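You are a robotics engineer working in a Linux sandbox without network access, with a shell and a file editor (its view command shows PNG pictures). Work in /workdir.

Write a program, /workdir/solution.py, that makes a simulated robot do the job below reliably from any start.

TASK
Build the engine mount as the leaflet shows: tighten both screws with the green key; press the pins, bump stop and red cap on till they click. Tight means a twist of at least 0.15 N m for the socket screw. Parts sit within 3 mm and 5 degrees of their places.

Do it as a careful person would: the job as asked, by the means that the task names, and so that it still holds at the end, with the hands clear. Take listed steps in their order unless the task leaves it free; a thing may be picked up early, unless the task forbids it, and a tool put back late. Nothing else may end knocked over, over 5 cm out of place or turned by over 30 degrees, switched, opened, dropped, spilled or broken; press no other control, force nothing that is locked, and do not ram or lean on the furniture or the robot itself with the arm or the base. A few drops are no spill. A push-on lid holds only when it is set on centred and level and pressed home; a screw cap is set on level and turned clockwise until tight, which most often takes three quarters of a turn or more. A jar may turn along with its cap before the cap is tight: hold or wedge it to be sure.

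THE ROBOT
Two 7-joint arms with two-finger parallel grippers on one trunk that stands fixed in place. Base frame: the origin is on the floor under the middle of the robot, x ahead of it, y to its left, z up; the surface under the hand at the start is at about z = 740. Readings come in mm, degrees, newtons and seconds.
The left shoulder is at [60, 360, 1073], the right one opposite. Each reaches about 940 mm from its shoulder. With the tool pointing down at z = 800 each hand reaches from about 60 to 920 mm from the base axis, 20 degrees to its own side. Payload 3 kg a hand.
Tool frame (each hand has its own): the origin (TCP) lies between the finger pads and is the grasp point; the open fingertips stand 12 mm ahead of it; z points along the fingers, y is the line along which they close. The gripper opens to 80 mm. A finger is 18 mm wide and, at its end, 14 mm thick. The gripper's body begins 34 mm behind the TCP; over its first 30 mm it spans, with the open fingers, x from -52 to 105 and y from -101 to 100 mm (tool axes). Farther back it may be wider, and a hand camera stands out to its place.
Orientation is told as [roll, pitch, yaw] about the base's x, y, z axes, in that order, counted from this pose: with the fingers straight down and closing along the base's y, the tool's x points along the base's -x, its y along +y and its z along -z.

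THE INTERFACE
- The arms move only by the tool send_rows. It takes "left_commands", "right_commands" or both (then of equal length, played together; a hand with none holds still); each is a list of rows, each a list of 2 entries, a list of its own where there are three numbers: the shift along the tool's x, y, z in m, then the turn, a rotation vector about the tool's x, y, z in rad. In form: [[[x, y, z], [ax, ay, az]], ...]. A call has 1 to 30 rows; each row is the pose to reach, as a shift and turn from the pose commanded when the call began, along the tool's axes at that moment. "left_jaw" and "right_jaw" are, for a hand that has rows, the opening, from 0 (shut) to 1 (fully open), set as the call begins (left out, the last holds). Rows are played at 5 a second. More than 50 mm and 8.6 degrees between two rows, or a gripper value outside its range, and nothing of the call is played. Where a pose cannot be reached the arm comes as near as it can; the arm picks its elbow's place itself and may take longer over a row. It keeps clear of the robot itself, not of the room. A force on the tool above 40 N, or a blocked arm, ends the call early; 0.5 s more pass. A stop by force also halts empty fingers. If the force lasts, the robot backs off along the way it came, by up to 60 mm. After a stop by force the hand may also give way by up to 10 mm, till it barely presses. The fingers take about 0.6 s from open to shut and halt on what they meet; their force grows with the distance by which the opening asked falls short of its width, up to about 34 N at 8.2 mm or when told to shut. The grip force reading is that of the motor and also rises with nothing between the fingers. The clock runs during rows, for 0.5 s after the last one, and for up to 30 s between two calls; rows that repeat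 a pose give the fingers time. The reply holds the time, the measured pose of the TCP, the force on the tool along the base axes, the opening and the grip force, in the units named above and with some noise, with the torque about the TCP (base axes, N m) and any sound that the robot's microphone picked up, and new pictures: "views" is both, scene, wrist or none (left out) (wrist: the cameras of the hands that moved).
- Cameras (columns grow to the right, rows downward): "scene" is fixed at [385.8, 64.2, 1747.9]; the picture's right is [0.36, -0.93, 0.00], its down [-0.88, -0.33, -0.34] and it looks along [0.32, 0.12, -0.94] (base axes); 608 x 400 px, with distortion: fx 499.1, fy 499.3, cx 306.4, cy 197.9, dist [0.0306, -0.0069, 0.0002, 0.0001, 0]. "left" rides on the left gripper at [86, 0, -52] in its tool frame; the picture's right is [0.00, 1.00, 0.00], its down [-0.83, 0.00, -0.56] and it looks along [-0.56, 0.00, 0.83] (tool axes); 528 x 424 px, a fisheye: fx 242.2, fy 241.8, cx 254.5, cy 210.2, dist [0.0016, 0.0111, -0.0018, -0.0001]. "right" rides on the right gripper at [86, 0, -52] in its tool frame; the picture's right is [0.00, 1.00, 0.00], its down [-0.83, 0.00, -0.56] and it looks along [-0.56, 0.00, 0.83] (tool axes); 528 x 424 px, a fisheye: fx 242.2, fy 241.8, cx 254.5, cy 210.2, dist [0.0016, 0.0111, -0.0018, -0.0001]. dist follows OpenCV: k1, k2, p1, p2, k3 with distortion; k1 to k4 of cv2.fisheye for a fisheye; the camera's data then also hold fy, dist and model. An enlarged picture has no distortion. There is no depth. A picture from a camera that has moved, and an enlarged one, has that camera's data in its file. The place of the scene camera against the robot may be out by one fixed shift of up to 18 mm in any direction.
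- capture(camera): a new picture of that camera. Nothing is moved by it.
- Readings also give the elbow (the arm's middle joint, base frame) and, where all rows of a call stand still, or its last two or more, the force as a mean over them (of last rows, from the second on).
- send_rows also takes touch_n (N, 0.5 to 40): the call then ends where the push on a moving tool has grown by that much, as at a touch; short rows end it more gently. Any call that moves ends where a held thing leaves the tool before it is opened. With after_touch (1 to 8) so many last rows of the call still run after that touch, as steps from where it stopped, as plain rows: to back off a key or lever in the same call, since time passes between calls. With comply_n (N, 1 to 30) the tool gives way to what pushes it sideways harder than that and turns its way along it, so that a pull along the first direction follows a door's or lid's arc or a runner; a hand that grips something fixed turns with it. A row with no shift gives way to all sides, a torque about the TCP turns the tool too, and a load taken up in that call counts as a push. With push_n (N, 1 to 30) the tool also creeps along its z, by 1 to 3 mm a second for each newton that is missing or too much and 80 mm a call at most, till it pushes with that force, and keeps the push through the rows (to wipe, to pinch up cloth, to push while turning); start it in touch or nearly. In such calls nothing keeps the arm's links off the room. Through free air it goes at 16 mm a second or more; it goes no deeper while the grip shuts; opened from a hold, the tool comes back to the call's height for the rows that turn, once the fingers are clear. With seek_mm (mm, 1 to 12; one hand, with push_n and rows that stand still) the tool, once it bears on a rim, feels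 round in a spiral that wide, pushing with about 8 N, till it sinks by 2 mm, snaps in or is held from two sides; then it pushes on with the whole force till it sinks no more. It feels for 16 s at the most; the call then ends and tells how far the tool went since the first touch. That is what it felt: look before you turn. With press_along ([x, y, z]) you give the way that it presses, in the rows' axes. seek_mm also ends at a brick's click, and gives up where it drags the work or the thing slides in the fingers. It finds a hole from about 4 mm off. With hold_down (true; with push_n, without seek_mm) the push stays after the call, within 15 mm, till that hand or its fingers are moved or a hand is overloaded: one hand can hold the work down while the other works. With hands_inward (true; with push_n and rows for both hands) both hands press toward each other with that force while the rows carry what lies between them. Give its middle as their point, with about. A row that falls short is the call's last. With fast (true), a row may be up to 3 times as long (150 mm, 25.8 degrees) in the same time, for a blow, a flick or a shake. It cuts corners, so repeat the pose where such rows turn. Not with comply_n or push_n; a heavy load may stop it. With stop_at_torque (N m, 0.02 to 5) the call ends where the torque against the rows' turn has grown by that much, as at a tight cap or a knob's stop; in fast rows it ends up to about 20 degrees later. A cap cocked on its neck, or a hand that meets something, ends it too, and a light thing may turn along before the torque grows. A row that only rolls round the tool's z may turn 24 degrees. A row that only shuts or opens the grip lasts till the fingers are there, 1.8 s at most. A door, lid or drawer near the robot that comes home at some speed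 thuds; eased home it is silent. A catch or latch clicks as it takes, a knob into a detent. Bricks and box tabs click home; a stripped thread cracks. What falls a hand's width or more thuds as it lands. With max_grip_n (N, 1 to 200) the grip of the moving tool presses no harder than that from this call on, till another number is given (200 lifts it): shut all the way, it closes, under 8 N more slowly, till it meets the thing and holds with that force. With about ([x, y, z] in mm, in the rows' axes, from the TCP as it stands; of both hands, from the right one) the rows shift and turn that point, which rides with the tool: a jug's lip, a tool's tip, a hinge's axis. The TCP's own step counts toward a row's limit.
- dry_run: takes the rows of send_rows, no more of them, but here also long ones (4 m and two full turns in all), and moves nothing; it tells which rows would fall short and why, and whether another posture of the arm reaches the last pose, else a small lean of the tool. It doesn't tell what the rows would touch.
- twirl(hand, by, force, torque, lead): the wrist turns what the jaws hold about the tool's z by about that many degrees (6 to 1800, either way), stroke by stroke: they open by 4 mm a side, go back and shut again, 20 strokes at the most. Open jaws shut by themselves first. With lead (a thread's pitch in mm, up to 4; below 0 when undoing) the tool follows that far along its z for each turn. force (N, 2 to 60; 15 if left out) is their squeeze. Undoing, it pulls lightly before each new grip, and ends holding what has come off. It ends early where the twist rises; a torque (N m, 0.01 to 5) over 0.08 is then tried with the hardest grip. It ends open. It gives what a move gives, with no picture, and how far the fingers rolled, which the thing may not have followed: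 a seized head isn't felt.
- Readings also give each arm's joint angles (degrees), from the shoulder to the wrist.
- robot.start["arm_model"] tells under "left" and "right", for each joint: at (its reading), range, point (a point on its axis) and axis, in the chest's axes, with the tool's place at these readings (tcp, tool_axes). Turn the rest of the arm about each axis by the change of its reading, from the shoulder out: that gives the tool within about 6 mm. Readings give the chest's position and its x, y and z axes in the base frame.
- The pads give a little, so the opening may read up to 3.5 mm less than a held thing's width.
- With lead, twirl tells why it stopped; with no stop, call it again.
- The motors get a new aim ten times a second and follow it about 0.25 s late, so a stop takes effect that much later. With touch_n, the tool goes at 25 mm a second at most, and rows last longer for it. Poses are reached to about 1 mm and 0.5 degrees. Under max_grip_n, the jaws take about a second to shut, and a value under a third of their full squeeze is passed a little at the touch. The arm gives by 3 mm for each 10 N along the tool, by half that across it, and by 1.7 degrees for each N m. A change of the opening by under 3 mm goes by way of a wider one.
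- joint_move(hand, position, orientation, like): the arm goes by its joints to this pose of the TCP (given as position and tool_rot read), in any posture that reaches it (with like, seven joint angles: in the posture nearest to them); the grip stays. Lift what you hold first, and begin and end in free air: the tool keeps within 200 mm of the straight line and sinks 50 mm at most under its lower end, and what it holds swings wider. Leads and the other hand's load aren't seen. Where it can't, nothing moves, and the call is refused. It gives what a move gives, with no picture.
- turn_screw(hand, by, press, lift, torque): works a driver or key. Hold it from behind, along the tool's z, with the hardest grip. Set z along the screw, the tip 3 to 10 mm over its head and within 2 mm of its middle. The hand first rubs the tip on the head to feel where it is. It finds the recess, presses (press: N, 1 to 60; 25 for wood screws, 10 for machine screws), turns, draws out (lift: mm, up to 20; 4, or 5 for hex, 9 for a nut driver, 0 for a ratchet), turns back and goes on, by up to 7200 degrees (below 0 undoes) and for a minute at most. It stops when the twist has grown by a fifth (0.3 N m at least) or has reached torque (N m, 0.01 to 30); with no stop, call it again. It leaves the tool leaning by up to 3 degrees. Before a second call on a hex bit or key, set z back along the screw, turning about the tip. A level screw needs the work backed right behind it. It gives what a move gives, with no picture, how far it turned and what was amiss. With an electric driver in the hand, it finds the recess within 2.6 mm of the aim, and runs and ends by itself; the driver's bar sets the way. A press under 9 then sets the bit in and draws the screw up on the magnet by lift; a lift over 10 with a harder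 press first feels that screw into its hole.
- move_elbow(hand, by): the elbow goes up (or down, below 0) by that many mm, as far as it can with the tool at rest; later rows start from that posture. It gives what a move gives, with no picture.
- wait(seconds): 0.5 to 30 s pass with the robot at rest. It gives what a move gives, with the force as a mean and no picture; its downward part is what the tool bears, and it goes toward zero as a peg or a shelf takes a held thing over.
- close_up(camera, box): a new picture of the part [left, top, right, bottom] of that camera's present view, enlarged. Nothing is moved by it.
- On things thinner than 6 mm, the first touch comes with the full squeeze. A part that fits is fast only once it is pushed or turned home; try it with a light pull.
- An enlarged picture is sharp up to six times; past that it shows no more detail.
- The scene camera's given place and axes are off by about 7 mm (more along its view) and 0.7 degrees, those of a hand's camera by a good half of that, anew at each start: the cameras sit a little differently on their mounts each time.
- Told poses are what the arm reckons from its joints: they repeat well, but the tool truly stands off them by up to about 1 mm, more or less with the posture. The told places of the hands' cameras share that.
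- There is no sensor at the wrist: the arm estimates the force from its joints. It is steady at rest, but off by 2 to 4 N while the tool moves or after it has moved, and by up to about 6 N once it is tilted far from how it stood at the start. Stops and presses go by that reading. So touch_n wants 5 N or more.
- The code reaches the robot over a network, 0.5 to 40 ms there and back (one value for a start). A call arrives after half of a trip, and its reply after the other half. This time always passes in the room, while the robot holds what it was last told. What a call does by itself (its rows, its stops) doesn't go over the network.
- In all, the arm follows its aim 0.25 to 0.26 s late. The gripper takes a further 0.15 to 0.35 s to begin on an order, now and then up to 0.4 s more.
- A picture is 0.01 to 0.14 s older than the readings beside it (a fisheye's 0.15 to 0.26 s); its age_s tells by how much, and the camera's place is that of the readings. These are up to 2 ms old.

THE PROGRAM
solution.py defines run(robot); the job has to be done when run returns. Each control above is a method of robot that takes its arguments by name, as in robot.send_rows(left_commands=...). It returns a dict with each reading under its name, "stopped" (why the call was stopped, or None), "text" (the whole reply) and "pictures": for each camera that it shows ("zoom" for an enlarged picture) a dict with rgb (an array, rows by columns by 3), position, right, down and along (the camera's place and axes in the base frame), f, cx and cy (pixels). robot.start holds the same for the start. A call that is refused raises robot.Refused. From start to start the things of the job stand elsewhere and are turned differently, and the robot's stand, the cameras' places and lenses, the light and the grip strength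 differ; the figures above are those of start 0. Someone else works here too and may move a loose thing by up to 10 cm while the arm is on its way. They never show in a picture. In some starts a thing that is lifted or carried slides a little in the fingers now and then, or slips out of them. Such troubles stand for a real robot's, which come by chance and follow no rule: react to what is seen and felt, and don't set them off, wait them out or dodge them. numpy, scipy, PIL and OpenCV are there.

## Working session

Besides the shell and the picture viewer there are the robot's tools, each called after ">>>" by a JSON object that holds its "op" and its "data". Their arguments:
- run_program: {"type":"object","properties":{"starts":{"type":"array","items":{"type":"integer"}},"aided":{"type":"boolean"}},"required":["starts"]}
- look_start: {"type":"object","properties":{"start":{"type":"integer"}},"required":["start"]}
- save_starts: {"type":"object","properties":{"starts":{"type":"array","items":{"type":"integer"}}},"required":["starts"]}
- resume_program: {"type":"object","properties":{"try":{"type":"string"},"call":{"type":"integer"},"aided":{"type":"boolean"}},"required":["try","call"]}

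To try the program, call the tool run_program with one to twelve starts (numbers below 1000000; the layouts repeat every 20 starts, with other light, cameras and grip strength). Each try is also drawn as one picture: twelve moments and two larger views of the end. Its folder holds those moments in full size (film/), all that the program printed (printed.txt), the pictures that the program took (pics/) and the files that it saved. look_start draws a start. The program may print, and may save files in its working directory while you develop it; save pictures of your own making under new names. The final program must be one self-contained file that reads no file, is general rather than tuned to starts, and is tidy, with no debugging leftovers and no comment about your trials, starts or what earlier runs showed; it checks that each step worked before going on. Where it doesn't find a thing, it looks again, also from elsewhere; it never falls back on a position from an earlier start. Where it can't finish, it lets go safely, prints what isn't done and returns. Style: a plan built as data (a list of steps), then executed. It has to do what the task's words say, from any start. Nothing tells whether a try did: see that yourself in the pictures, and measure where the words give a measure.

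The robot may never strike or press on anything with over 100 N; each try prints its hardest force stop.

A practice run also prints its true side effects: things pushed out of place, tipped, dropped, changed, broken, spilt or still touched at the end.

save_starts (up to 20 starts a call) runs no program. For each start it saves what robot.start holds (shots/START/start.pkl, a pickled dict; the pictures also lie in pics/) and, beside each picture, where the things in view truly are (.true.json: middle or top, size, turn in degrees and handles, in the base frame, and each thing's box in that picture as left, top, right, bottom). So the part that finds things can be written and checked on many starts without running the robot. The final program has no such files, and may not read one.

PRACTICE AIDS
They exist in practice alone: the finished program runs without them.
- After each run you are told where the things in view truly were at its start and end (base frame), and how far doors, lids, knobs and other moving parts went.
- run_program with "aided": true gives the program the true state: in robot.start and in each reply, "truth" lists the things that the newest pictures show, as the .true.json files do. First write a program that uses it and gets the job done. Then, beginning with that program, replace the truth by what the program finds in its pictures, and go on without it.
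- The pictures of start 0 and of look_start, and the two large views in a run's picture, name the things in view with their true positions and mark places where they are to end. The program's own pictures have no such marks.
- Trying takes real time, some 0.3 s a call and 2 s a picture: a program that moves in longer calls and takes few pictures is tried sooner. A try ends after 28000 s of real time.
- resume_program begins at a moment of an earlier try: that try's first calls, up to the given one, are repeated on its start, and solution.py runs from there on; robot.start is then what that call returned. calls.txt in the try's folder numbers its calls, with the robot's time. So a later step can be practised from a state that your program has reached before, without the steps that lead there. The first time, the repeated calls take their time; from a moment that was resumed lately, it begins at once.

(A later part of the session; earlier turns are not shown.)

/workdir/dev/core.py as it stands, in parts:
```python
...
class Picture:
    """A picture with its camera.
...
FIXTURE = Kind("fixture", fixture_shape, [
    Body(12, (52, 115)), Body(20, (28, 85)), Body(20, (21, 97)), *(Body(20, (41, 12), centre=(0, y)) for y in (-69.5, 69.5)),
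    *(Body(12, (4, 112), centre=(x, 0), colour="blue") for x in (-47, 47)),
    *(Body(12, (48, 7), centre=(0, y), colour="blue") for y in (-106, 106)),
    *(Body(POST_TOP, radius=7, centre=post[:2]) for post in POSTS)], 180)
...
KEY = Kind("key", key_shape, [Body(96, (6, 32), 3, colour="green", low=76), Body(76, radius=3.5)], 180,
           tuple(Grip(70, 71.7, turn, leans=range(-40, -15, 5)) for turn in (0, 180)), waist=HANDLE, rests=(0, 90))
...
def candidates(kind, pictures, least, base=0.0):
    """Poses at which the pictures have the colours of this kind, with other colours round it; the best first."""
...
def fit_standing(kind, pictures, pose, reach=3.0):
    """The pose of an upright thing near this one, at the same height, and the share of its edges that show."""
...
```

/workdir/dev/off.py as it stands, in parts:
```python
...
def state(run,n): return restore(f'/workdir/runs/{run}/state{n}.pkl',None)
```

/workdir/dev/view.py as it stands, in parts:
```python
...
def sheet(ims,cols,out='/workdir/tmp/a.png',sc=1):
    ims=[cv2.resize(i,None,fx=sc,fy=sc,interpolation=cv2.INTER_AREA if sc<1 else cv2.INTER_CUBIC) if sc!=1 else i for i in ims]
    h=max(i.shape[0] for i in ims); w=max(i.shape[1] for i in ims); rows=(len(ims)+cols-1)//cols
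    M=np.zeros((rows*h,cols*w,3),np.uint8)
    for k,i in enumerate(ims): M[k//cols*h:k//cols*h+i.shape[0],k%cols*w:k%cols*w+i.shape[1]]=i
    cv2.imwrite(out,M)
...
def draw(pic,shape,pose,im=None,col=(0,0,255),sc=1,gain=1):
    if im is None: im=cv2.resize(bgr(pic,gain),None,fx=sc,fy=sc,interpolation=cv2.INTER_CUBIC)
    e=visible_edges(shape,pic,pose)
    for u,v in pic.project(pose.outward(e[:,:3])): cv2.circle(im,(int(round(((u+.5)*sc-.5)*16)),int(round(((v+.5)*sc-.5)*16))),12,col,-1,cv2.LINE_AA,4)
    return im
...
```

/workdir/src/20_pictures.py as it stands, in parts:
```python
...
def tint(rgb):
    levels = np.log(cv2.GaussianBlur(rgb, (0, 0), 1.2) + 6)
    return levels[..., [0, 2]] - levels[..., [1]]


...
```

```bash
cd /workdir; cat src/60_job.py | sed -n 520,1100p
```

```text
        """Takes the key so that it has long strokes over both screws."""
        key, screws = self.standing_key(), [thing for thing in self.fitted.values() if thing.kind is SCREW]

        def rating(stance):
            ranges = [stroke_range(stance.side, screw.pose.outward((HANDLE + 2) * UP), stance.lean) for screw in screws]
            strokes = [(high - low - 9) // 60 + min(comfort, 1.5) for low, high, comfort in ranges]
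            return min(strokes, default=0) + min(stance.worth, 0.6)

        stance = max(ways_to_take(self.bench, key).values(), key=rating, default=None)
        if stance is None:
            raise Trouble("the hands find no way to take the key")
        self.pick(key, stance)
        return self.hands[stance.side]

    def sight_socket(self, hand, screw, bore):
        """Measures where a screw's head is and how its socket stands; bore is where the screw comes to sit."""
        picture = hand.look(screw.frame(7))
        for start, reach in ((screw.pose.position, [3, 3, 0]), (bore + 4 * UP, [1.2, 1.2, 4.5])):
            pose = search(head_shape, [picture], [Pose(start)], grid(reach, 0.3), 0.4)
            pose, _ = refine(head_shape, [picture], pose, [2, 2, 0, 0, 0, 0], 0.6)
            share = agreement(head_shape, picture, pose)
            note("socket", pose.position, pose.position - bore, share, wrap(socket_turn(picture, pose.outward(8 * UP)) - screw.pose.yaw, 60), show=(picture, head_shape, pose))
            if share > 0.35 and np.linalg.norm((pose.position - bore)[:2]) < 3.5:
                screw.pose = Pose(pose.position, spin(socket_turn(picture, pose.outward(8 * UP))))
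                return
        raise Trouble("the screw's head doesn't show")

    def enter_socket(self, hand, screw, bore, high, misses):
        """Sets the key into a screw's socket, at a heading that leaves a long stroke; tells whether it went in."""
        def matching():
            return high - (high - hand.heading - screw.pose.yaw + hand.load_pose.yaw + 90) % 60

        hand.turn_load(screw.pose.outward(25 * UP), np.linspace(hand.heading, matching(), 9), step=6, turn=8)
        hand.recentre()
        self.check_load(hand)
        if hand.load_pose.tilt > 7 or np.linalg.norm(hand.held.outward(hand.hold.point(hand.lean))) > 9:
            raise Trouble("the key has slid in the fingers")
        if misses:
            hand.turn_load(screw.pose.outward(25 * UP), [hand.heading], step=6)
            self.sight_socket(hand, screw, bore)
        top, heading, lean = screw.pose.outward(8 * UP), matching(), upright_lean(hand.held)
        hand.move(hand.tcp_for(top + 4 * UP, heading, lean), heading, lean, step=5, turn=5, rest=2)
        hand.recentre()
        hand.lower(top - (SOCKET_DEPTH + 2.5) * UP, 7, step=4)
        if misses > 1 and hand.load_pose.position[2] > top[2] - 3:
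            hand.feel_in(8)
        return abs(hand.load_pose.position[2] - top[2] + SOCKET_DEPTH + 0.5) < 3

    def draw_key(self, hand):
        """Takes the twist off the key and draws it straight up, rocking it if it sticks."""
        tip = hand.load_pose.position
        for turn in (5, -3, 6, -3):
            hand.turn_load(hand.load_pose.position, [hand.heading + turn])
            if not hand.move(hand.tcp_for(tip + 9 * UP), step=4, touch_n=14):
                return
            note("STUCK", hand.load_pose.position - tip, hand=hand)
        raise Trouble("the key sticks in the socket")

    def tighten(self, seat):
        """Turns a screw down with the key, stroke by stroke, till it is seated and the twist has risen twice running."""
        hand = self.key_holder() or self.take_key()
        screw, bore = self.fitted[seat.name], self.fixture.pose.outward(seat.place)
        _, high, _ = stroke_range(hand.side, screw.pose.outward((HANDLE + 2) * UP), hand.lean)
        self.travel(hand, hand.tcp_for(screw.pose.outward(25 * UP), high - 30), high - 30, hand.lean,
                    travel_height(KEY, hand.hold, hand.lean))
        self.sight_socket(hand, screw, bore)
        misses = 0
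        for _ in range(70):
            low, high, _ = stroke_range(hand.side, screw.pose.outward((HANDLE + 2) * UP), hand.lean)
            if not self.enter_socket(hand, screw, bore, high, misses):
                misses += 1
                note("MISS", misses, hand.load_pose.position - screw.pose.position)
                self.draw_key(hand)
                if misses > 6:
                    raise Trouble("the key doesn't go into the socket")
                continue
            misses, first, start = 0, hand.heading, hand.load_pose.position
            axis = at_height(screw.pose.position, start[2])
            tight = hand.twist(axis - 1.5 * UP, np.linspace(first, low, 13), 0.35)
            end = hand.load_pose.position
            height = screw.pose.position[2] - THREAD_PITCH * max(first - hand.heading - 6, 0) / 360
            height += 0.3 * (end[2] + SOCKET_DEPTH - 8 - height)
            note("stroke", tight, first, hand.heading, hand.lean, start - axis, end - axis, end[2] + SOCKET_DEPTH - 8, height, hand.reading("moment"), hand.force)
            tight = tight and hand.twist(end - UP, hand.heading - np.arange(2, 25, 2), 0.4, turn=2)
            screw.pose = Pose(at_height(axis, max(height, bore[2] - 0.5)), spin(hand.load_pose.yaw + 96))
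            self.draw_key(hand)
            if tight and height < bore[2] + 2.2:
                note("tight", height - bore[2], hand=hand)
                return
        raise Trouble("the screw doesn't come tight")

    def return_key(self):
        """Sets the key into its stand as it stood, unless it is there."""
        if self.key_holder():
            self.put_back(self.key_holder(), self.key_home)
        key = self.standing_key()
        if np.linalg.norm(key.pose.position - self.key_home.position) > 8:
            places = stances(self.bench, Thing(KEY, self.key_home), 2.5, [key])
            transfer = best_transfer(key, self.key_home, ways_to_take(self.bench, key), places)
            if not transfer.thing:
                raise Trouble("the hands find no way to bring the key to its stand")
            self.carry(transfer)

    # ------------------------------------------------------------ when something goes wrong

    def put_back(self, hand, goal=None):
        """Sets the held thing down at a goal, or else where it came from."""
        goal = goal or hand.load.pose
        heading, _ = self.stance_for_load(hand, goal, bearing(goal.position - SHOULDER[hand.side]) + 180)
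        self.set_down(hand, goal, heading)

    def empty(self, hand):
        """Puts back what a hand holds, or else lets it down on a free spot however it lies in the fingers."""
        if hand.holds():
            with contextlib.suppress(Trouble):
                self.put_back(hand)
        if hand.holds():
            spot = next(self.bench.free_spots(hand.load, hand.tcp), hand.tool).position
            height = travel_height(hand.load.kind, hand.hold, hand.lean)
            with contextlib.suppress(Trouble):
                self.travel(hand, at_height(spot, height), hand.heading, hand.lean, height)
                hand.move(at_height(hand.aim, TABLE + 15), step=5, touch_n=8)
            hand.grip(hand.hold.width + 10)
        hand.load = None

    def seek(self, kind, points):
        """The thing of a kind that shows best near one of these points, in close looks from three sides.

        Points at which it was sought in vain are passed over.
        """
        best, least = None, 0.57
        fresh = (point for point in points if all(np.linalg.norm(point - other) > 15 for other in self.sought[kind]))
        for point in itertools.islice(fresh, 6):
            pictures = []
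            for aside in (0, 100, -100):
                with contextlib.suppress(Trouble):
                    pictures.append(self.look_down_on(self.hands["left" if point[1] + aside > 0 else "right"], point, 180, 0,
                                                      25 + 1.6 * kind.size, np.array([-60 * (aside != 0), aside, 0])))
            thing, share = fit_fallen(kind, pictures, point, self.bench.things) if len(pictures) > 1 else (None, 0)
            note("seek", kind.name, point, share, *((thing.pose.position, thing.pose.tilt, bearing(thing.pose.axes[:, 2]), thing.lowest()) if thing else ()), show=thing and (pictures[-1], kind.shape, thing.pose))
            if share > least:
                best, least = thing, share
            else:
                self.sought[kind].append(point)
            if share > 0.65:
                break
        return best

    def homes(self, thing):
        """The poses at which a thing may stand ready."""
        if thing.kind is KEY:
            return [self.key_home, self.key_home.spun(180)]
        if thing.kind.peg:
            return [Pose(hole) for hole in self.empty_holes()]
        near = (thing.pose.position + self.fixture.pose.position) / 2 - [120, 0, 0]
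        return list(itertools.islice(self.bench.free_spots(thing, near), 12))

    def homeward(self, fallen, homes):
        picks = ways_to_take(self.bench, fallen).values()
        return max([Transfer(0)] + [best_turnover(self.bench, fallen, picks, home) for home in homes],
                   key=lambda transfer: transfer.worth)

    def turnover(self, thing, fallen):
        """The transfer that stands a fallen thing where it belongs, or else lays it in the open, nearer to that."""
        kind, homes = thing.kind, [Thing(thing.kind, home) for home in self.homes(thing)]
        best = self.homeward(fallen, homes)
        if best.worth > 0.25:
            return best
        fallen.kind.grips += tuple(rough_grips(fallen))
        picks, least = ways_to_take(self.bench, fallen).values(), best.worth + 0.1 * (best.worth > 0)
        near = np.array([700, np.clip(thing.pose.position[1], -200, 200), TABLE])
        spots = itertools.islice(self.bench.free_spots(Thing(replace(kind, period=0), thing.pose), near), 8)
        tilts = [rest for rest in kind.rests if 40 < rest < thing.pose.tilt - 20] + [thing.pose.tilt]
        for tilt, spot, toward in itertools.product(tilts, spots, range(0, 360, 45)):
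            waist = spot.position + spin(toward) @ [kind.waist - (kind.height - kind.peg) / 2, 0, 0]
            lying = as_it_lies(Thing(kind, resting(kind, waist, toward, tilt)))
            detour = best_turnover(self.bench, fallen, picks, lying)
            if detour.worth > least:
                worth = min(detour.worth, max(self.homeward(lying, homes).worth, 0.05 if tilt == tilts[-1] else 0.3))
                best, least = (detour, worth) if worth > least else (best, least)
            if least >= 0.3:
                break
        return best

    def set_right(self, thing, pictures):
        """Takes a thing that was found anew into account, and moves it if it doesn't stand ready; tells whether it did."""
        kind, place = thing.kind, thing.pose.position
        ready = [home.position for home in self.homes(thing)] if kind.peg or kind is KEY else [at_height(place, TABLE)]
        ready = [home for home in ready if np.linalg.norm(home - place) < 2.5 and thing.pose.tilt < 6]
        fallen = Thing(kind, Pose(at_height(place, ready[0][2]), spin(thing.pose.yaw))) if ready else as_it_lies(thing)
        self.bench.things.append(fallen)
        self.bench.map_clutter(pictures)
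        if not ready:
            transfer = self.turnover(thing, fallen)
            if not transfer.thing and self.clear_way(fallen):
                transfer = self.turnover(thing, fallen)
            note("turnover", kind.name, transfer.worth, transfer.pick, transfer.place, transfer.short, transfer.goal and (transfer.goal.pose.position, transfer.goal.kind is kind))
            if not transfer.thing:
                raise Trouble(f"the hands find no way to take the fallen {kind.name}")
            hand, goal = self.hands[transfer.pick.side], transfer.goal
            self.pick(fallen, transfer.pick)
            hand.load, hand.held = Thing(goal.kind, goal.pose), regarded(hand.held, fallen.kind, goal.kind)
            hand.hold = replace(goal.kind.grips[0], width=hand.hold.width, slack=hand.hold.slack)
            self.set_down(hand, goal.pose, transfer.place.heading, transfer.short)
            if self.loose(KEY):
                self.return_key()
        return not ready

    def retrieve(self):
        """Looks at the table anew, and closely at whatever is not where it was left; tells whether it moved something."""
        known, laid = self.loose(*PARTS), [thing for thing in self.bench.things if thing.kind.inner]
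        pictures = self.corrected(self.overview())
        self.survey(pictures)
        strange = [thing for thing in self.loose(*PARTS) if all(
            other.kind is not thing.kind or np.linalg.norm(other.pose.position - thing.pose.position) > 5 for other in known)]
        for kind in (KEY, *PARTS):
            doubted = [thing for thing in strange if thing.kind is kind]
            self.bench.things = [thing for thing in self.bench.things if thing not in doubted]
            for _ in range(self.wanted(kind) - len(self.loose(kind))):
                clues = [thing.pose.position + 10 * UP for thing in laid + doubted[:1] if thing.kind.name == kind.name]
                spots = new_spots(kind, self.first_edges, edge_maps(pictures, self.bench.things), self.holes,
                                  self.fitted.values())
                thing = self.seek(kind, itertools.chain(clues, spots, self.trail)) or next(iter(doubted), None)
                doubted = doubted[1:]
                if thing and self.set_right(thing, pictures):
                    return True
        return False

    def recover(self):
        """Empties the hands, and sets right whatever has fallen."""
        for hand in self.hands.values():
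            self.empty(hand)
        for _ in range(6 if self.first_edges else 0):
            if not self.retrieve():
                break

    def carry_out(self, step):
        """Does a step, and tries again after any trouble; tells whether it is done."""
        self.sought.clear()
        for attempt in range(6):
            try:
                if attempt:
                    self.recover()
                step.action(self, *step.arguments)
                return True
            except (Trouble, self.robot.Refused) as trouble:
                print(f"{step.name}: {trouble}")
                note("TROUBLE", trouble)
        return False

    def withdraw(self):
        """Lets go of anything that is still held, and takes the hands away."""
        for hand in self.hands.values():
            with contextlib.suppress(Trouble, self.robot.Refused):
                self.empty(hand)
                self.park(hand)


# ---------------------------------------------------------------- the plan

@dataclass
class Step:
    name: str
    action: object
    arguments: tuple = ()


def on_each_post(name, kind, height, short=0.0):
    rise = POST_TOP - height
    return [Seat(f"{name} {number}", kind, post + height * UP, [(post_shape, rise * UP)], rise, Job.slide_home, short)
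            for number, post in enumerate(POSTS, 1)]


def on_both_posts(kind, height):
    marks = [(post_shape, post + (POST_TOP - height) * UP) for post in POSTS]
    return Seat(kind.name, kind, height * UP, marks, POST_TOP - height, Job.slide_home)


def in_deck(name, kind, hole):
    return Seat(name, kind, hole + 30 * UP, [(hole_shape, 0 * UP)], kind.peg, Job.press_home)


THREAD_SWEEP = 30
UNDER_ARM = [*on_each_post("lower ring", RING, 20, short=6), *on_each_post("bush", BUSH, 30)]
STACK = [on_both_posts(ARM, 30), *on_each_post("upper ring", RING, 62), on_both_posts(PLATE, POST_TOP)]
SCREWS = [Seat(f"screw {number}", SCREW, post + (POST_TOP + 5) * UP, [(hole_shape, 0 * UP)], SCREW.peg, Job.start_thread, 7, bore_shape)
          for number, post in enumerate(POSTS, 1)]
ON_DECK = [*(in_deck(f"pin {number}", PIN, hole) for number, hole in enumerate(PIN_HOLES, 1)),
           in_deck(STOP.name, STOP, STOP_HOLE), Seat(CAP.name, CAP, STUD + 30 * UP, [(stud_shape, 16 * UP)], 16, Job.press_home)]
SEATS = UNDER_ARM + STACK + SCREWS + ON_DECK

PLAN = [
    Step("find the parts", Job.set_out),
    *(Step(f"fit the {seat.name}", Job.fit, (seat,)) for seat in UNDER_ARM),
    Step("make room for the cast arm", Job.make_room),
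    *(Step(f"fit the {seat.name}", Job.fit, (seat,)) for seat in STACK + SCREWS),
    *(Step(f"tighten {seat.name}", Job.tighten, (seat,)) for seat in SCREWS),
    Step("put the key back", Job.return_key),
    *(Step(f"press on the {seat.name}", Job.fit, (seat,)) for seat in ON_DECK),
    Step("leave the key in its stand", Job.return_key),
]


def run(robot):
    job, steps = Job(robot), list(PLAN)
    while steps and job.carry_out(steps[0]):
        steps.pop(0)
    job.withdraw()
    print("not done: " + "; ".join(step.name for step in steps) if steps else "the engine mount is built")
```

```bash
cd /workdir; grep -a -E "found|TROUBLE|fingers" runs/038_start70/log.txt | cut -c1-200; ls runs/038_start70 runs/038_start70/pics | head -70; for r in runs/038*; do echo $r $(grep -a -E "found (fixture|tray|key)" $r/log.txt | awk '{print $3,$5}' | cut -d[ -f1| tr '\n' ' '); done
```

```text
[41] fingers [ 0.    0.27 -0.  ] 0.49
[64] fingers [ 0.   0.4 -0. ] 0.49
[65] found fixture 1 0.38[ 818.71 -107.88]
[65] found tray 1 0.67[ 738.69 -333.35]
[65] found key 2 0.20[ 854.95 -327.97] 0.09[754.6 361.8]
[65] TROUBLE the fixture, the tray or the key is not in sight
[105] fingers [ 0.    0.71 -0.  ] 0.49
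[128] fingers [ 0.    0.14 -0.  ] 0.49
[129] found fixture 1 0.39[ 818.53 -108.22]
[129] found tray 1 0.59[ 738.46 -333.35]
[129] found key 2 0.52[ 858.48 -328.51] 0.07[743.26 357.94]
[129] found cast arm 5 0.55[598.92 -39.17] 0.17[651.69 484.96]
[129] found plate 2 0.57[ 632.96 -442.01] 0.09[ 696.19 -458.81]
[129] found ring 4 0.87[686.88 199.73] 0.84[605.95 195.16] 0.80[783.97 241.5 ] 0.72[ 739.08 -122.1 ]
[129] found bush 27 0.42[708.67  84.66] 0.38[846.86 161.81] 0.17[777.67 610.32]
[129] found cap 4 0.53[808.35  75.35] 0.24[770.56 439.78]
runs/038_start70:
calls.txt
film
film.png
log.txt
pics
printed.txt
solution.py
state1.pkl
v001_map.png

runs/038_start70/pics:
000_left.json
000_left.png
000_right.json
000_right.png
000_scene.json
000_scene.png
005_zoom.json
005_zoom.png
008_zoom.json
008_zoom.png
012_zoom.json
012_zoom.png
017_zoom.json
017_zoom.png
020_zoom.json
020_zoom.png
024_zoom.json
024_zoom.png
028_zoom.json
028_zoom.png
032_zoom.json
032_zoom.png
035_zoom.json
035_zoom.png
039_zoom.json
039_zoom.png
043_zoom.json
043_zoom.png
046_zoom.json
046_zoom.png
050_zoom.json
050_zoom.png
056_zoom.json
056_zoom.png
060_zoom.json
060_zoom.png
064_zoom.json
064_zoom.png
067_zoom.json
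067_zoom.png
071_zoom.json
071_zoom.png
075_zoom.json
075_zoom.png
079_zoom.json
079_zoom.png
084_zoom.json
084_zoom.png
087_zoom.json
087_zoom.png
091_zoom.json
091_zoom.png
095_zoom.json
095_zoom.png
099_zoom.json
099_zoom.png
102_zoom.json
102_zoom.png
runs/038_start70 fixture 0.38 tray 0.67 key 0.20 fixture 0.39 tray 0.59 key 0.52
runs/038_start71 fixture 0.82 tray 0.85 key 0.59
runs/038_start72 fixture 0.87 tray 0.86 key 0.61
runs/038_start73 fixture 0.63 tray 0.81 key 0.61
runs/038_start74 fixture 0.63 tray 0.78 key 0.62
runs/038_start75 fixture 0.80 tray 0.78 key 0.59
runs/038_start76 fixture 0.80 tray 0.85 key 0.60
runs/038_start77 fixture 0.69 tray 0.83 key 0.61
runs/038_start78 fixture 0.77 tray 0.75 key 0.50
runs/038_start79 fixture 0.83 tray 0.81 key 0.58
runs/038_start82 fixture 0.73 tray 0.83 key 0.58
runs/038_start85 fixture 0.68 tray 0.84 key 0.59
```

```bash
cd /workdir; cat src/50_survey.py; python3 - <<'E'
import cv2, numpy as np
ims=[cv2.resize(cv2.imread(f'runs/038_start70/pics/{n:03d}_zoom.png'),(480,360)) for n in (5,8,12,17,20,24)]
print(cv2.imread('runs/038_start70/pics/005_zoom.png').shape)
cv2.imwrite('tmp/a.png',np.vstack([np.hstack(ims[:3]),np.hstack(ims[3:])]))
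E
```

```text
# ---------------------------------------------------------------- finding things on the table

CELL = 1.5
CELLS = np.stack(np.meshgrid(np.arange(530, 1010, CELL), np.arange(-690, 690, CELL), [TABLE], indexing="ij"), -1)[:, :, 0]


def cell_of(points):
    """Row and column of the table's cell under each point."""
    index = np.round((points[..., :2] - CELLS[0, 0, :2]) / CELL).astype(int)
    return tuple(np.moveaxis(np.clip(index, 0, np.array(CELLS.shape[:2]) - 1), -1, 0))


def table_end(picture):
    """The y at which the green of the table ends on the right."""
    ys = np.arange(-1000, -450, 2.0)
    strip = np.stack(np.meshgrid(np.arange(560, 760, 5.0), ys, [TABLE], indexing="ij"), -1)[:, :, 0]
    redness = np.median(picture.sample(picture.project(strip), tint(picture.rgb))[..., 0], axis=0)
    return ys[ndimage.gaussian_filter1d(redness, 8, order=1).argmin()]


def colour_map(pictures, colour, height):
    """For each cell, the share of the pictures that show this colour at this height above it."""
    points = CELLS + height * UP
    seen = [picture.sees(points) for picture in pictures]
    shown = sum(picture.shows(colour, points) * mask for picture, mask in zip(pictures, seen))
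    return np.float32(shown / np.maximum(sum(seen), 1))


def candidates(kind, pictures, least, base=0.0):
    """Poses at which the pictures have the colours of this kind, with other colours round it; the best first."""
    reach = int((kind.radius + 10) / CELL)
    offsets = CELL * np.stack(np.mgrid[-reach:reach + 1, -reach:reach + 1], -1)
    layers = {}
    for body in kind.bodies:
        if body.colour:
            layers.setdefault((body.colour, base + body.top), []).append(body)
    maps = {layer: colour_map(pictures, *layer) for layer in layers}
    best, best_yaw = np.zeros(CELLS.shape[:2]), np.zeros(CELLS.shape[:2])
    for yaw in range(0, max(kind.period, 1), 5):
        local = offsets @ spin(yaw)[:2, :2]
        gap = np.min([body.distance(local) for body in kind.bodies], axis=0)
        score = 0
        for layer, bodies in layers.items():
            inside = np.any([(body.distance(local) < -0.5) & (np.linalg.norm(local - body.centre, axis=-1) >= body.hole)
                             for body in bodies], axis=0)
            around = (gap > 2) & (np.min([body.distance(local) for body in bodies], axis=0) < 8)
            score += cv2.filter2D(maps[layer], -1, inside / inside.sum() - around / around.sum()) / len(layers)
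        best_yaw[score > best] = yaw
        best = np.maximum(best, score)
    while best.max() > least:
        cell = np.unravel_index(best.argmax(), best.shape)
        yield Pose(CELLS[cell] + base * UP, spin(wrap(best_yaw[cell], kind.period or 360))), best[cell]
        best[np.linalg.norm(CELLS - CELLS[cell], axis=-1) < max(kind.radius, 15)] = 0


def fit_standing(kind, pictures, pose, reach=3.0):
    """The pose of an upright thing near this one, at the same height, and the share of its edges that show."""
    pictures = sorted(pictures, key=lambda picture: (not picture.sees(pose.position[None])[0],
                                                     np.linalg.norm(picture.position - pose.position)))
    turns = np.arange(-7.5, 7.6, 1.5) if kind.period else (0,)
    step = max(0.6, pixel_size(pictures[0], pose.position))
    pose = search(kind.shape, pictures[:1], [pose.spun(turn) for turn in turns], grid([reach, reach, 0], step), 1.3 * step)
    return refine(kind.shape, pictures[:None if kind.period else 2], pose, [3, 3, 0, 0, 0, 3 if kind.period else 0], 2 * step)


def fit_leaning(kind, picture, pose):
    """The pose of a thing that stands in a hole here and may lean in it, and the share of its edges that show."""
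    leans = [pose.changed(np.array([0, 0, 0, *lean])) for lean in grid([18, 18, 0], 2) if np.linalg.norm(lean) < 19]
    pose = search(kind.shape, [picture], leans, grid([2, 2, 0], 1, pose.axes), 1.5)
    pose = search(kind.shape, [picture], [pose.spun(turn) for turn in range(-12, 13, 2)], grid([2, 2, 1], 0.5, pose.axes), 0.8)
    return refine(kind.shape, [picture], pose, [2, 2, 0.5, 2, 2, 3], 1.5)


def fit_hanging_key(picture, pose, heading):
    """The key's pose between the fingers, where it sinks and swings, and the share of its tip's edges that show."""
    pose = search(handle_shape, [picture], [pose.at(HANDLE * UP)], grid([0.5, 0, 12], 0.25, spin(heading)) - 10 * UP, 0.5)
    pose, _ = refine(handle_shape, [picture], pose, [0, 0, 2, 0, 0, 0])
    swings = [pose.changed(np.array([0, 0, 0, roll, swing, 0]))
              for swing in np.arange(-20, 20, 0.4) for roll in (-1.2, -0.6, 0, 0.6, 1.2)]
    pose = search(tip_shape, [picture], swings, np.zeros((1, 3)), 0.3)
    pose, share = refine(tip_shape, [picture], pose, [0, 0, 0, 1, 1, 0], 0.6)
    return pose.at(-HANDLE * UP), share


def socket_turn(picture, top):
    """The bearing of a corner of the hexagon socket at this place, from the directions of the edges in it."""
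    offsets = grid([3.6, 3.6, 0], 0.08).reshape(91, 91, 3)
    by_y, by_x = np.gradient(cv2.GaussianBlur(picture.sample(picture.project(top + offsets)).mean(-1), (0, 0), 1.3))
    slopes = (by_x + 1j * by_y)[np.linalg.norm(offsets, axis=-1) < 3.3]
    return np.angle(-(np.abs(slopes) ** 2 * np.exp(6j * np.angle(slopes))).sum(), deg=True) / 6


def clutter_map(pictures, things):
    """Heights of what stands on the table besides these things, and where the bare table shows.

    Its height is not known: it counts as 50 mm high, or as a board that leans back if it runs out of view.
    """
    blocks = [block for thing in things for block in thing.blocks(4)]
    seen = [picture.sees(CELLS, blocks) for picture in pictures]
    bare = np.any([mask & (picture.shows("table", CELLS) > 0.5) for picture, mask in zip(pictures, seen)], axis=0)
    taken = ndimage.binary_opening(np.any(seen, axis=0) & ~bare, iterations=2)
    taken &= np.logical_or.accumulate(ndimage.binary_opening(bare, iterations=5), axis=0)
    board = np.logical_and.accumulate(~ndimage.binary_opening(bare, iterations=3)[::-1], axis=0)[::-1]
    board &= np.logical_or.accumulate(board & taken, axis=0)
    heights = np.where(board, 1.7 * CELL * np.cumsum(board, axis=0), 50 * taken)
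    return ndimage.maximum_filter(heights, 5), bare


def fit_camera(pictures, fixture):
    """The correction of a camera's mount with which the fixture's bolts agree in all its pictures."""
    marks = []
    for picture in pictures:
        if picture.sees(fixture.outward(BOLTS)).all():
            poses = [fixture.spun(turn) for turn in np.arange(-9, 9.1, 1.5)]
            pose = search(fixture_shape, [picture], poses, grid([21, 21, 4.5], 1.5) * [1, 1, 2], 1.5)
            for bolt in BOLTS:
                head = search(round_shape(2.2, 1), [picture], [pose.at(bolt)], grid([4, 4, 0], 0.5), 0.7)
                head, share = refine(round_shape(2.2, 1), [picture], head, [2, 2, 0, 0, 0, 0], 0.8)
                if share > 0.7:
                    marks.append((dict(picture.data, rgb=[]), bolt, picture.project(head.position)))
    if len(marks) < 14:
        raise Trouble("the fixture's bolts don't show")

    def misses(guess):
        pose = fixture.changed(np.array([*guess[6:8], 0, 0, 0, guess[8]]))
        gaps = [Picture(data, guess[:6]).project(pose.outward(bolt)) - pixel for data, bolt, pixel in marks]
        return np.concatenate([*gaps, 0.5 * guess[3:6]])

    best = least_squares(misses, np.zeros(9), loss="cauchy", f_scale=0.7)
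    note("camera", len(marks), best.x, np.median(np.abs(best.fun)))
    return best.x[:6]
(528, 528, 3)
```

View /workdir/tmp/a.png

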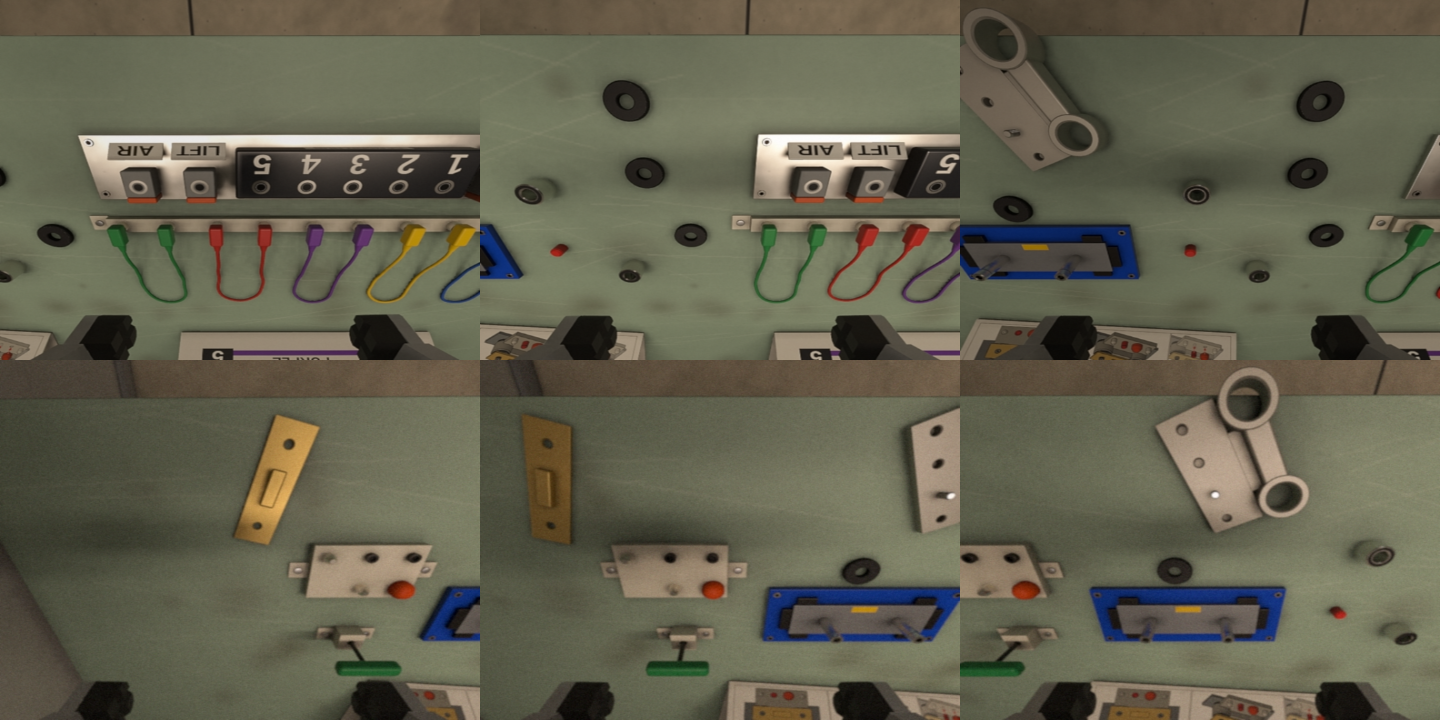

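```bash
cd /workdir; cat dev/off.py; cat dev/looks.py | head -40; cat src/20_pictures.py | sed -n 1,140p; grep -a camera runs/038_start70/log.txt
```

```text
from view import *
exec(open('/workdir/dev/devtools.py').read())
import core
def note(*a,**k): print(*(fmt(x) for x in a))
core.note=note
def state(run,n): return restore(f'/workdir/runs/{run}/state{n}.pkl',None)
from off import *
def looks(run):
    f=open(f'/workdir/runs/{run}/looks.pkl','rb'); out={}
    fs=sorted(glob.glob(f'/workdir/runs/{run}/pics/*_zoom.png'),key=lambda s:int(s.split('/')[-1].split('_')[0]))
    while True:
        try: r=pickle.load(f)
        except EOFError: break
        r['file']=fs[r['pic']] if r['pic']<len(fs) else None; out[r['n']]=r
    return out
def pic_of(r):
    p=Picture(dict(r['data'],rgb=cv2.imread(r['file'])[:,:,::-1]),np.zeros(6),[(Pose(*b[0]),b[1],b[2]) for b in r['blocks']],r['tint']); p.position,p.axes=r['cam']; return p
def shown(r,gain=1.3,edges=True):
    p=pic_of(r); im=bgr(p,gain)
    if edges:
        for u,v in p.project(r['edges']): cv2.circle(im,(int(u*16),int(v*16)),14,(0,0,255),-1,cv2.LINE_AA,4)
    cv2.putText(im,f"{r['n']} {r['tag']}",(4,20),0,.7,(255,255,0),2); return im
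if __name__=='__main__':
    L=looks(sys.argv[1]); ns=[int(n) for n in sys.argv[4:]]
    sheet([shown(L[n]) for n in ns],int(sys.argv[2]),sc=float(sys.argv[3]))


# ---------------------------------------------------------------- pictures

# The logarithms of red and of blue over green, less those of the table top.
PALETTE = {"table": (0, 0), "grey": (0.11, 0.10), "yellow": (0.28, -0.4), "red": (1.1, 0), "orange": (1.05, -0.65),
           "green": (-0.65, -0.4), "blue": (-0.7, 0.95)}


def tint(rgb):
    levels = np.log(cv2.GaussianBlur(rgb, (0, 0), 1.2) + 6)
    return levels[..., [0, 2]] - levels[..., [1]]


class Picture:
    """A picture with its camera.

    mount corrects the camera's told place (a shift and a turn in its own axes); blocks are boxes that hide things;
    table_tint is how this camera renders the table top.
    """

    def __init__(self, data, mount=(0, 0, 0, 0, 0, 0), blocks=(), table_tint=None):
        self.data, self.blocks, self.table_tint, self.gradients = data, list(blocks), table_tint, {}
        self.rgb = np.asarray(data["rgb"], np.float32)
        told = np.column_stack([data["right"], data["down"], data["along"]])
        self.position = np.asarray(data["position"], float) + told @ mount[:3]
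        self.axes = told @ turned(mount[3:])

    def project(self, points):
        data = self.data
        local = (np.asarray(points, float) - self.position) @ self.axes
        if data.get("model") == "fisheye":
            off_axis = np.hypot(local[..., 0], local[..., 1]) + 1e-9
            angle = np.arctan2(off_axis, local[..., 2])
            bent = angle * (1 + sum(k * angle ** (2 * i + 2) for i, k in enumerate(data["dist"])))
            flat = local[..., :2] * (bent / off_axis)[..., None]
        else:
            flat = local[..., :2] / np.maximum(local[..., 2:], 1e-3)
        return flat * [data["f"], data.get("fy", data["f"])] + [data["cx"], data["cy"]]

    def covers(self, pixels, border=2):
        rows, columns = self.rgb.shape[:2]
        return np.all((pixels >= border) & (pixels <= [columns - 1 - border, rows - 1 - border]), axis=-1)

    def sees(self, points, blocks=()):
        seen = self.covers(self.project(points), 4)
        for pose, low, high in [*self.blocks, *blocks]:
            eye = pose.inward(self.position)
            way = (pose.inward(points[seen]) - eye + 1e-9).T
            first, second = (low - eye)[:, None] / way, (high - eye)[:, None] / way
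            enters, leaves = np.minimum(first, second).max(0), np.maximum(first, second).min(0)
            seen[seen] = ~((enters < leaves) & (enters < 1) & (leaves > 0))
        return seen

    def sample(self, pixels, image=None):
        """The image's values at these pixels (rows by columns by 2)."""
        image = self.rgb if image is None else image
        return cv2.remap(image, pixels.astype(np.float32), None, cv2.INTER_LINEAR, borderMode=cv2.BORDER_REPLICATE)

    @cached_property
    def colours(self):
        """For each pixel, the number of the nearest colour in the palette."""
        shades = np.array(list(PALETTE.values()), np.float32)
        return (((tint(self.rgb) - self.table_tint)[..., None, :] - shades) ** 2).sum(-1).argmin(-1)

    def shows(self, colour, points):
        """How much of that colour the picture has at these points (rows by columns by 3)."""
        return self.sample(self.project(points), np.float32(self.colours == list(PALETTE).index(colour)))

    def contrast(self, pixels, normals, signs, blur):
        """The step across each edge point, in grey levels; a sign tells on which side it must be brighter."""
        blur = round(max(blur, 0.8) * 4) / 4
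        if blur not in self.gradients:
            soft = cv2.GaussianBlur(self.rgb, (0, 0), blur)
            self.gradients[blur] = [cv2.Sobel(soft, -1, *order) * blur * 2.5 / 8 for order in ((1, 0), (0, 1))]
        by_column, by_row = (self.sample(pixels, image) for image in self.gradients[blur])
        across = by_column * normals[..., :1] + by_row * normals[..., 1:]
        along = by_row * normals[..., :1] - by_column * normals[..., 1:]
        step = np.where(signs == 0, np.sqrt((across ** 2).mean(-1)), signs * across.mean(-1))
        return np.maximum(step - 0.5 * np.sqrt((along ** 2).mean(-1)), 0)

    def scores(self, shape, pose, shifts, tolerance):
        """How well a shape's edges show, from 0 to 1, at each shift from a pose."""
        edges = visible_edges(shape, self, pose)
        if len(edges) < 8:
            return np.zeros(len(shifts))
        pixels = self.project(pose.outward(edges[:, :3]) + shifts[:, None])
        blur = 0.6 * tolerance / pixel_size(self, pose.position)
        contrast = self.contrast(pixels, edge_pixels(self, pose, edges)[1], edges[:, 6], blur)
        return (contrast / (contrast + 12)).mean(1)

    @cached_property
    def slopes(self):
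        """The slopes of the logarithm of each colour, by column and by row."""
        soft = cv2.GaussianBlur(np.log(self.rgb + 10), (0, 0), 1.2)
        return np.array([cv2.Sobel(soft, -1, *order) * 3 / 8 for order in ((1, 0), (0, 1))])

    @property
    def steepness(self):
        return np.sqrt((self.slopes ** 2).sum(0).mean(-1))


class Outlines:
    """The edges of a picture that have plain ground beyond them: a faint outline counts, and a highlight doesn't."""

    def __init__(self, picture, point):
        self.picture, self.millimetre, self.widened = picture, 1 / pixel_size(picture, point), {}
        busy, self.maps = cv2.GaussianBlur(picture.steepness, (0, 0), 1.5), []
        for angle in np.arange(16) * 22.5:
            ways = np.float32(spin(angle)[:2, :2].T)
            across, along = np.sqrt((np.tensordot(ways, picture.slopes, 1) ** 2).mean(-1))
            beyond = ndimage.shift(busy, -max(1.6 * self.millimetre, 6) * ways[0, ::-1], order=0)
            step = np.maximum(across - along, 0)
            self.maps.append(step ** 2 / (step ** 2 + 0.02 ** 2 + 0.8 * beyond ** 2))

    def scores(self, shape, pose, shifts, tolerance):
        """How well a shape's edges show, from 0 to 1, at each shift from a pose."""
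        radius = max(int(0.7 * tolerance * self.millimetre), 1)
        if radius not in self.widened:
            disc = cv2.getStructuringElement(cv2.MORPH_ELLIPSE, (2 * radius + 1,) * 2)
            self.widened[radius] = np.array([cv2.GaussianBlur(cv2.dilate(one, disc), (0, 0), radius / 2) for one in self.maps])
        edges = shape(pose.inward(self.picture.position))
        edges = edges[::max(1, len(edges) // 60)]
        ways = np.round(bearing(edge_pixels(self.picture, pose, edges)[1]) / 22.5).astype(int) % 16
        pixels = self.picture.project(pose.outward(edges[:, :3]) + shifts[:, None]) + 0.5
        columns, rows = np.clip(pixels, 0, np.array(self.maps[0].shape[::-1]) - 1).astype(int).transpose(2, 0, 1)
        return self.widened[radius][ways, rows, columns].mean(1)


# ---------------------------------------------------------------- fitting edge models to pictures
# A shape is a function of the eye's place that gives its visible edge points: rows of (point, tangent, sign).
# Outlines run anticlockwise as seen; sign +1 means brighter outside, -1 brighter inside, 0 either.

def circle(centre, radius, sign=0, toward=None, spread=90):
    """A level circle, or the arc of it that lies toward a point."""
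    middle, spread = (0, 180) if toward is None else (bearing(toward - np.asarray(centre, float)), spread)
    count = max(6, int((24 + 3 * radius) * spread / 180))
    angle = np.radians(middle + spread * (2 * np.arange(count) + 1 - count) / count)
    cos, sin, zero = np.cos(angle), np.sin(angle), np.zeros(count)
    return np.column_stack([centre + radius * np.stack([cos, sin, zero], 1), -sin, cos, zero, zero + sign])
[38] camera 20 [-1.51  2.35 -3.33 -0.14  0.13 -0.08  6.72 -1.23  0.13] 0.30
[61] camera 22 [-1.08  5.97 -6.84  0.13  0.06  0.16  5.25 -4.75 -0.11] 0.15
[102] camera 16 [-1.09  2.06 -3.37 -0.17  0.05 -0.08  3.61 -1.39  0.08] 0.21
[125] camera 20 [-1.18  5.79 -6.8   0.12  0.06  0.19  2.11 -4.74 -0.15] 0.09
```

```bash
cd /workdir/dev; cat view.py; cat > t41.py <<'E'
from looks import *
import json
run='038_start70'; job=state(run,1)
def load(n,side):
    d=json.load(open(f'/workdir/runs/{run}/pics/{n:03d}_zoom.json')); d=d.get('camera',d)
    d['rgb']=cv2.imread(f'/workdir/runs/{run}/pics/{n:03d}_zoom.png')[:,:,::-1]
    h=job.hands[side]; return Picture(d,h.mount,[],h.table_tint)
P=[load(n,'left') for n in (5,8,12)]+[load(n,'right') for n in (17,20,24)]
for k,b in ((FIXTURE,0),(KEY,4)):
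  for pose,l in itertools.islice(candidates(k,P,0.3,b),2):
    p,s=fit_standing(k,P,pose); print(k.name,pose.position,pose.yaw,l,p.position,p.yaw,s)
    p,s=fit_standing(k,P,pose,6); print('  6:',p.position,p.yaw,s)
print(job.fixture.pose.position, job.fixture.pose.yaw)
pal=np.array([(0,100,0),(128,128,128),(0,255,255),(0,0,255),(0,128,255),(0,255,0),(255,0,0)],np.uint8)
sheet([pal[P[i].colours] for i in (2,4,5)]+[draw(P[i],FIXTURE.shape,job.fixture.pose) for i in (2,4,5)],3,sc=.9)
E
python3 t41.py
```

```text
import sys; sys.path.insert(0,'/workdir/dev')
from core import *
import pickle, json, glob
np.set_printoptions(precision=2,suppress=True,linewidth=200)
def load(f,mount=np.zeros(6)):
    d=json.load(open(f[:-4]+'.json')); d['rgb']=cv2.imread(f)[:,:,::-1]; return Picture(d,mount)
def top(pic,c,half,z,step,grid=10,gain=1):
    c=np.array(c,float)[:2]; half=np.array(half)*np.ones(2)
    x,y=np.meshgrid(np.arange(c[0]-half[0],c[0]+half[0],step),np.arange(c[1]-half[1],c[1]+half[1],step),indexing='ij'); px=pic.project(np.stack([x,y,0*x+z],-1)); im,ok=pic.sample(px),pic.covers(px); im=np.clip(im*ok[...,None]*gain,0,255).astype(np.uint8)[:,:,::-1].copy()
    if grid:
        for a in np.arange(-(half[0]//grid)*grid,half[0],grid):
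            for b in np.arange(-(half[1]//grid)*grid,half[1],grid):
                cv2.circle(im,(int(round((b+half[1])/step)),int(round((a+half[0])/step))),1 if (a or b) else 3,(0,0,255),-1)
    return im
def sheet(ims,cols,out='/workdir/tmp/a.png',sc=1):
    ims=[cv2.resize(i,None,fx=sc,fy=sc,interpolation=cv2.INTER_AREA if sc<1 else cv2.INTER_CUBIC) if sc!=1 else i for i in ims]
    h=max(i.shape[0] for i in ims); w=max(i.shape[1] for i in ims); rows=(len(ims)+cols-1)//cols
    M=np.zeros((rows*h,cols*w,3),np.uint8)
    for k,i in enumerate(ims): M[k//cols*h:k//cols*h+i.shape[0],k%cols*w:k%cols*w+i.shape[1]]=i
    cv2.imwrite(out,M)
def bgr(pic,gain=1): return np.clip(pic.rgb[:,:,::-1]*gain,0,255).astype(np.uint8).copy()
def draw(pic,shape,pose,im=None,col=(0,0,255),sc=1,gain=1):
    if im is None: im=cv2.resize(bgr(pic,gain),None,fx=sc,fy=sc,interpolation=cv2.INTER_CUBIC)
    e=visible_edges(shape,pic,pose)
    for u,v in pic.project(pose.outward(e[:,:3])): cv2.circle(im,(int(round(((u+.5)*sc-.5)*16)),int(round(((v+.5)*sc-.5)*16))),12,col,-1,cv2.LINE_AA,4)
    return im
def pfit(make,x0,pics,reach=1.0,show=None):
    """fit free parameters of an edge model make(x,eye) in world coordinates"""
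    x=np.array(x0,float); I=Pose(np.zeros(3))
    for sh in (1,1,.6,.4,.3,.3):
        M=[]
        for p in pics:
            e=make(x,p.position); n=len(e); ok=p.sees(e[:,:3])
            w=max(sh*reach/pixel_size(p,e[0,:3]),1.5)
            f,nr,cl=nearest_edges(p,I,e,w); M.append((p,f,nr,cl*ok/w,x.copy()))
        def res(y):
            return np.concatenate([dot(f-p.project(make(y,p.position)[:,:3]),nr)*cl*2 for p,f,nr,cl,_ in M]+[(y-x0)*.02])
        r=least_squares(res,x,loss='cauchy',f_scale=.5); x=r.x
    return x
def circ(c,r,sign=0,n=60):
    a=np.arange(n)*2*np.pi/n; z=0*a
    return np.column_stack([c[0]+r*np.cos(a),c[1]+r*np.sin(a),c[2]+z,-np.sin(a),np.cos(a),z,z+sign])
def seg(a,b,sign=0,n=30):
    a,b=np.array(a,float),np.array(b,float); s=np.linspace(.05,.95,n)[:,None]
    return np.column_stack([a+(b-a)*s,np.tile([*unit(b-a),sign],(n,1))])Traceback (most recent call last):
  File "/workdir/dev/t41.py", line 3, in <module>
    run='038_start70'; job=state(run,1)
                           ~~~~~^^^^^^^
  File "/workdir/dev/off.py", line 6, in state
    def state(run,n): return restore(f'/workdir/runs/{run}/state{n}.pkl',None)
                             ~~~~~~~^^^^^^^^^^^^^^^^^^^^^^^^^^^^^^^^^^^^^^^^^^
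  File "<string>", line 91, in restore
EOFError: Ran out of input
```

```bash
cd /workdir/dev; cat > t41.py <<'E'
from looks import *
run='038_start70'
M={'left':np.array([-1.18,5.79,-6.8,.12,.06,.19]),'right':np.array([-1.51,2.35,-3.33,-.14,.13,-.08])}
P=[]
for side,ns in (('left',(5,8,12)),('right',(17,20,24))):
    Q=[load(f'/workdir/runs/{run}/pics/{n:03d}_zoom.png',M[side]) for n in ns]
    t=np.median([tint(p.rgb) for p in Q],axis=(0,1,2)); print(t)
    for p in Q: p.table_tint=t
    P+=Q
for k,b in ((FIXTURE,0),(KEY,4)):
  for pose,l in itertools.islice(candidates(k,P,0.3,b),1):
    p,s=fit_standing(k,P,pose); print(k.name,pose.position,pose.yaw,l,p.position,p.yaw,s)
    p,s=fit_standing(k,P,pose,6); print('  6:',p.position,p.yaw,s)
    if k is FIXTURE: F=p
pal=np.array([(0,100,0),(128,128,128),(0,255,255),(0,0,255),(0,128,255),(0,255,0),(255,0,0)],np.uint8)
sheet([pal[P[i].colours] for i in (2,4,5)]+[draw(P[i],FIXTURE.shape,F) for i in (2,4,5)],3,sc=.9)
E
python3 t41.py; grep -n "^FIXTURE\|^KEY" -A12 ../src/30_shapes.py | head -60; grep -n "def refine" -A40 ../src/20_pictures.py;  grep -n "def agreement" -A14 ../src/20_pictures.py
```

```text
[-0.03 -0.22]
[-0.01 -0.21]
fixture [ 815.  -106.5  740. ] 0.0 0.8505967855453491 [ 818.5  -107.69  740.  ] 0.09663356739153156 0.4098969421451546
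  6: [ 818.52 -107.71  740.  ] 0.10124067269893017 0.41060970444450184
key [ 851. -330.  744.] 0.0 0.6146444082260132 [ 858.27 -328.15  744.  ] 0.6902992313427664 0.6612083245768422
  6: [ 858.46 -328.15  744.  ] 0.10393012278341057 0.7253794041190427
211:FIXTURE = Kind("fixture", fixture_shape, [
212-    Body(12, (52, 115)), Body(20, (28, 85)), Body(20, (21, 97)), *(Body(20, (41, 12), centre=(0, y)) for y in (-69.5, 69.5)),
213-    *(Body(12, (4, 112), centre=(x, 0), colour="blue") for x in (-47, 47)),
214-    *(Body(12, (48, 7), centre=(0, y), colour="blue") for y in (-106, 106)),
215-    *(Body(POST_TOP, radius=7, centre=post[:2]) for post in POSTS)], 180)
216-TRAY = Kind("tray", tray_shape, [Body(16, (40, 60), colour="grey"), Body(6, (12, 82))], 180)
217-STAND = Kind("key stand", stand_shape, [Body(STAND_TOP, (16, 16)), Body(6, (12, 38))], 180)
218:KEY = Kind("key", key_shape, [Body(96, (6, 32), 3, colour="green", low=76), Body(76, radius=3.5)], 180,
219-           tuple(Grip(70, 71.7, turn, leans=range(-40, -15, 5)) for turn in (0, 180)), waist=HANDLE, rests=(0, 90))
220-RING = Kind("ring", ring_shape, [Body(10, radius=20, colour="grey", hole=8)], 0, (Grip(40, 2), Grip(40, 4.5, 0, 0.3)), waist=5)
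221-BUSH = Kind("bush", bush_shape, [Body(32, radius=14, colour="grey", hole=7)], 0, (Grip(28, 14), Grip(28, 22, 0, 0.3)),
222-            waist=20, rests=(0, 90))
223-ARM = Kind("cast arm", arm_shape, [
224-    *(Body(32, radius=22, centre=post[:2], colour="grey", hole=15) for post in POSTS), Body(28, (10, 24)),
225-    Body(13, (24.5, 60), centre=(-46.5, 0), colour="grey"), Body(13, (12, 30), centre=(-20, 0)),
226-    Body(29, radius=4, centre=STUD[:2])], 360, (
227-    *(Grip(20, 15.5, turn, leans=range(-10, 40, 5)) for turn in (90, 270)),
228-    # Round an eye the hand reaches farther; one fingertip rests on the deck, so that the arm can't sag.
229-    *(Grip(44, 13.1, 45 * way, 0.35, (-4.6, -49.6 * way), range(20, 40, 5)) for way in (1, -1))), waist=22)
230-PLATE = Kind("plate", plate_shape, [Body(5, (19, 66), colour="yellow"), Body(17, (7, 20))], 180,
257:def refine(shape, pictures, pose, doubt, reach=1.0, prior=None):
258-    """Draws a pose onto the edges near it.
259-
260-    doubt is how far it may lie from the prior (mm along, degrees about the prior's axes). Gives the pose and the
261-    share of its edge points that the pictures confirm.
262-    """
263-    prior, doubt = prior or pose, np.maximum(doubt, 1e-3)
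264-    change = np.concatenate([prior.inward(pose.position), rotation_vector(prior.axes.T @ pose.axes)])
265-    confirmed = 0.0
266-    for share in (1, 1, 0.6, 0.4, 0.3, 0.3):
267-        pose = prior.changed(change)
268-        normal, pull, hits = np.diag(doubt ** -2.0), -change * doubt ** -2.0, []
269-        for picture in pictures:
270-            edges = visible_edges(shape, picture, pose)
271-            if len(edges) < 8:
272-                continue
273-            window = max(share * reach / pixel_size(picture, pose.position), 1.5)
274-            found, normals, clarity = nearest_edges(picture, pose, edges, window)
275-            pixels = picture.project(pose.outward(edges[:, :3]))
276-            slopes = np.column_stack([
277-                dot(picture.project(prior.changed(change + nudge).outward(edges[:, :3])) - pixels, normals) / 0.01
278-                for nudge in 0.01 * np.eye(6)])
279-            gaps = dot(found - pixels, normals)
280-            weights = clarity / (1 + (2 * gaps / window) ** 2) ** 2
281-            normal += slopes.T @ (slopes * weights[:, None])
282-            pull += slopes.T @ (gaps * weights)
283-            hits.append(clarity * (np.abs(gaps) < 0.7 * window))
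284-        if not hits:
285-            return pose, 0.0
286-        change, confirmed = change + np.linalg.solve(normal, pull), np.concatenate(hits).mean()
287-    return prior.changed(change), confirmed
249:def agreement(shape, picture, pose, tolerance=0.5):
250-    """The share of a shape's edge points that show within so many mm of their places."""
251-    edges = visible_edges(shape, picture, pose)
252-    if len(edges) < 8:
253-        return 0.0
254-    return nearest_edges(picture, pose, edges, max(tolerance / pixel_size(picture, pose.position), 1.5))[2].mean()
255-
256-
257-def refine(shape, pictures, pose, doubt, reach=1.0, prior=None):
258-    """Draws a pose onto the edges near it.
259-
260-    doubt is how far it may lie from the prior (mm along, degrees about the prior's axes). Gives the pose and the
261-    share of its edge points that the pictures confirm.
262-    """
263-    prior, doubt = prior or pose, np.maximum(doubt, 1e-3)
```

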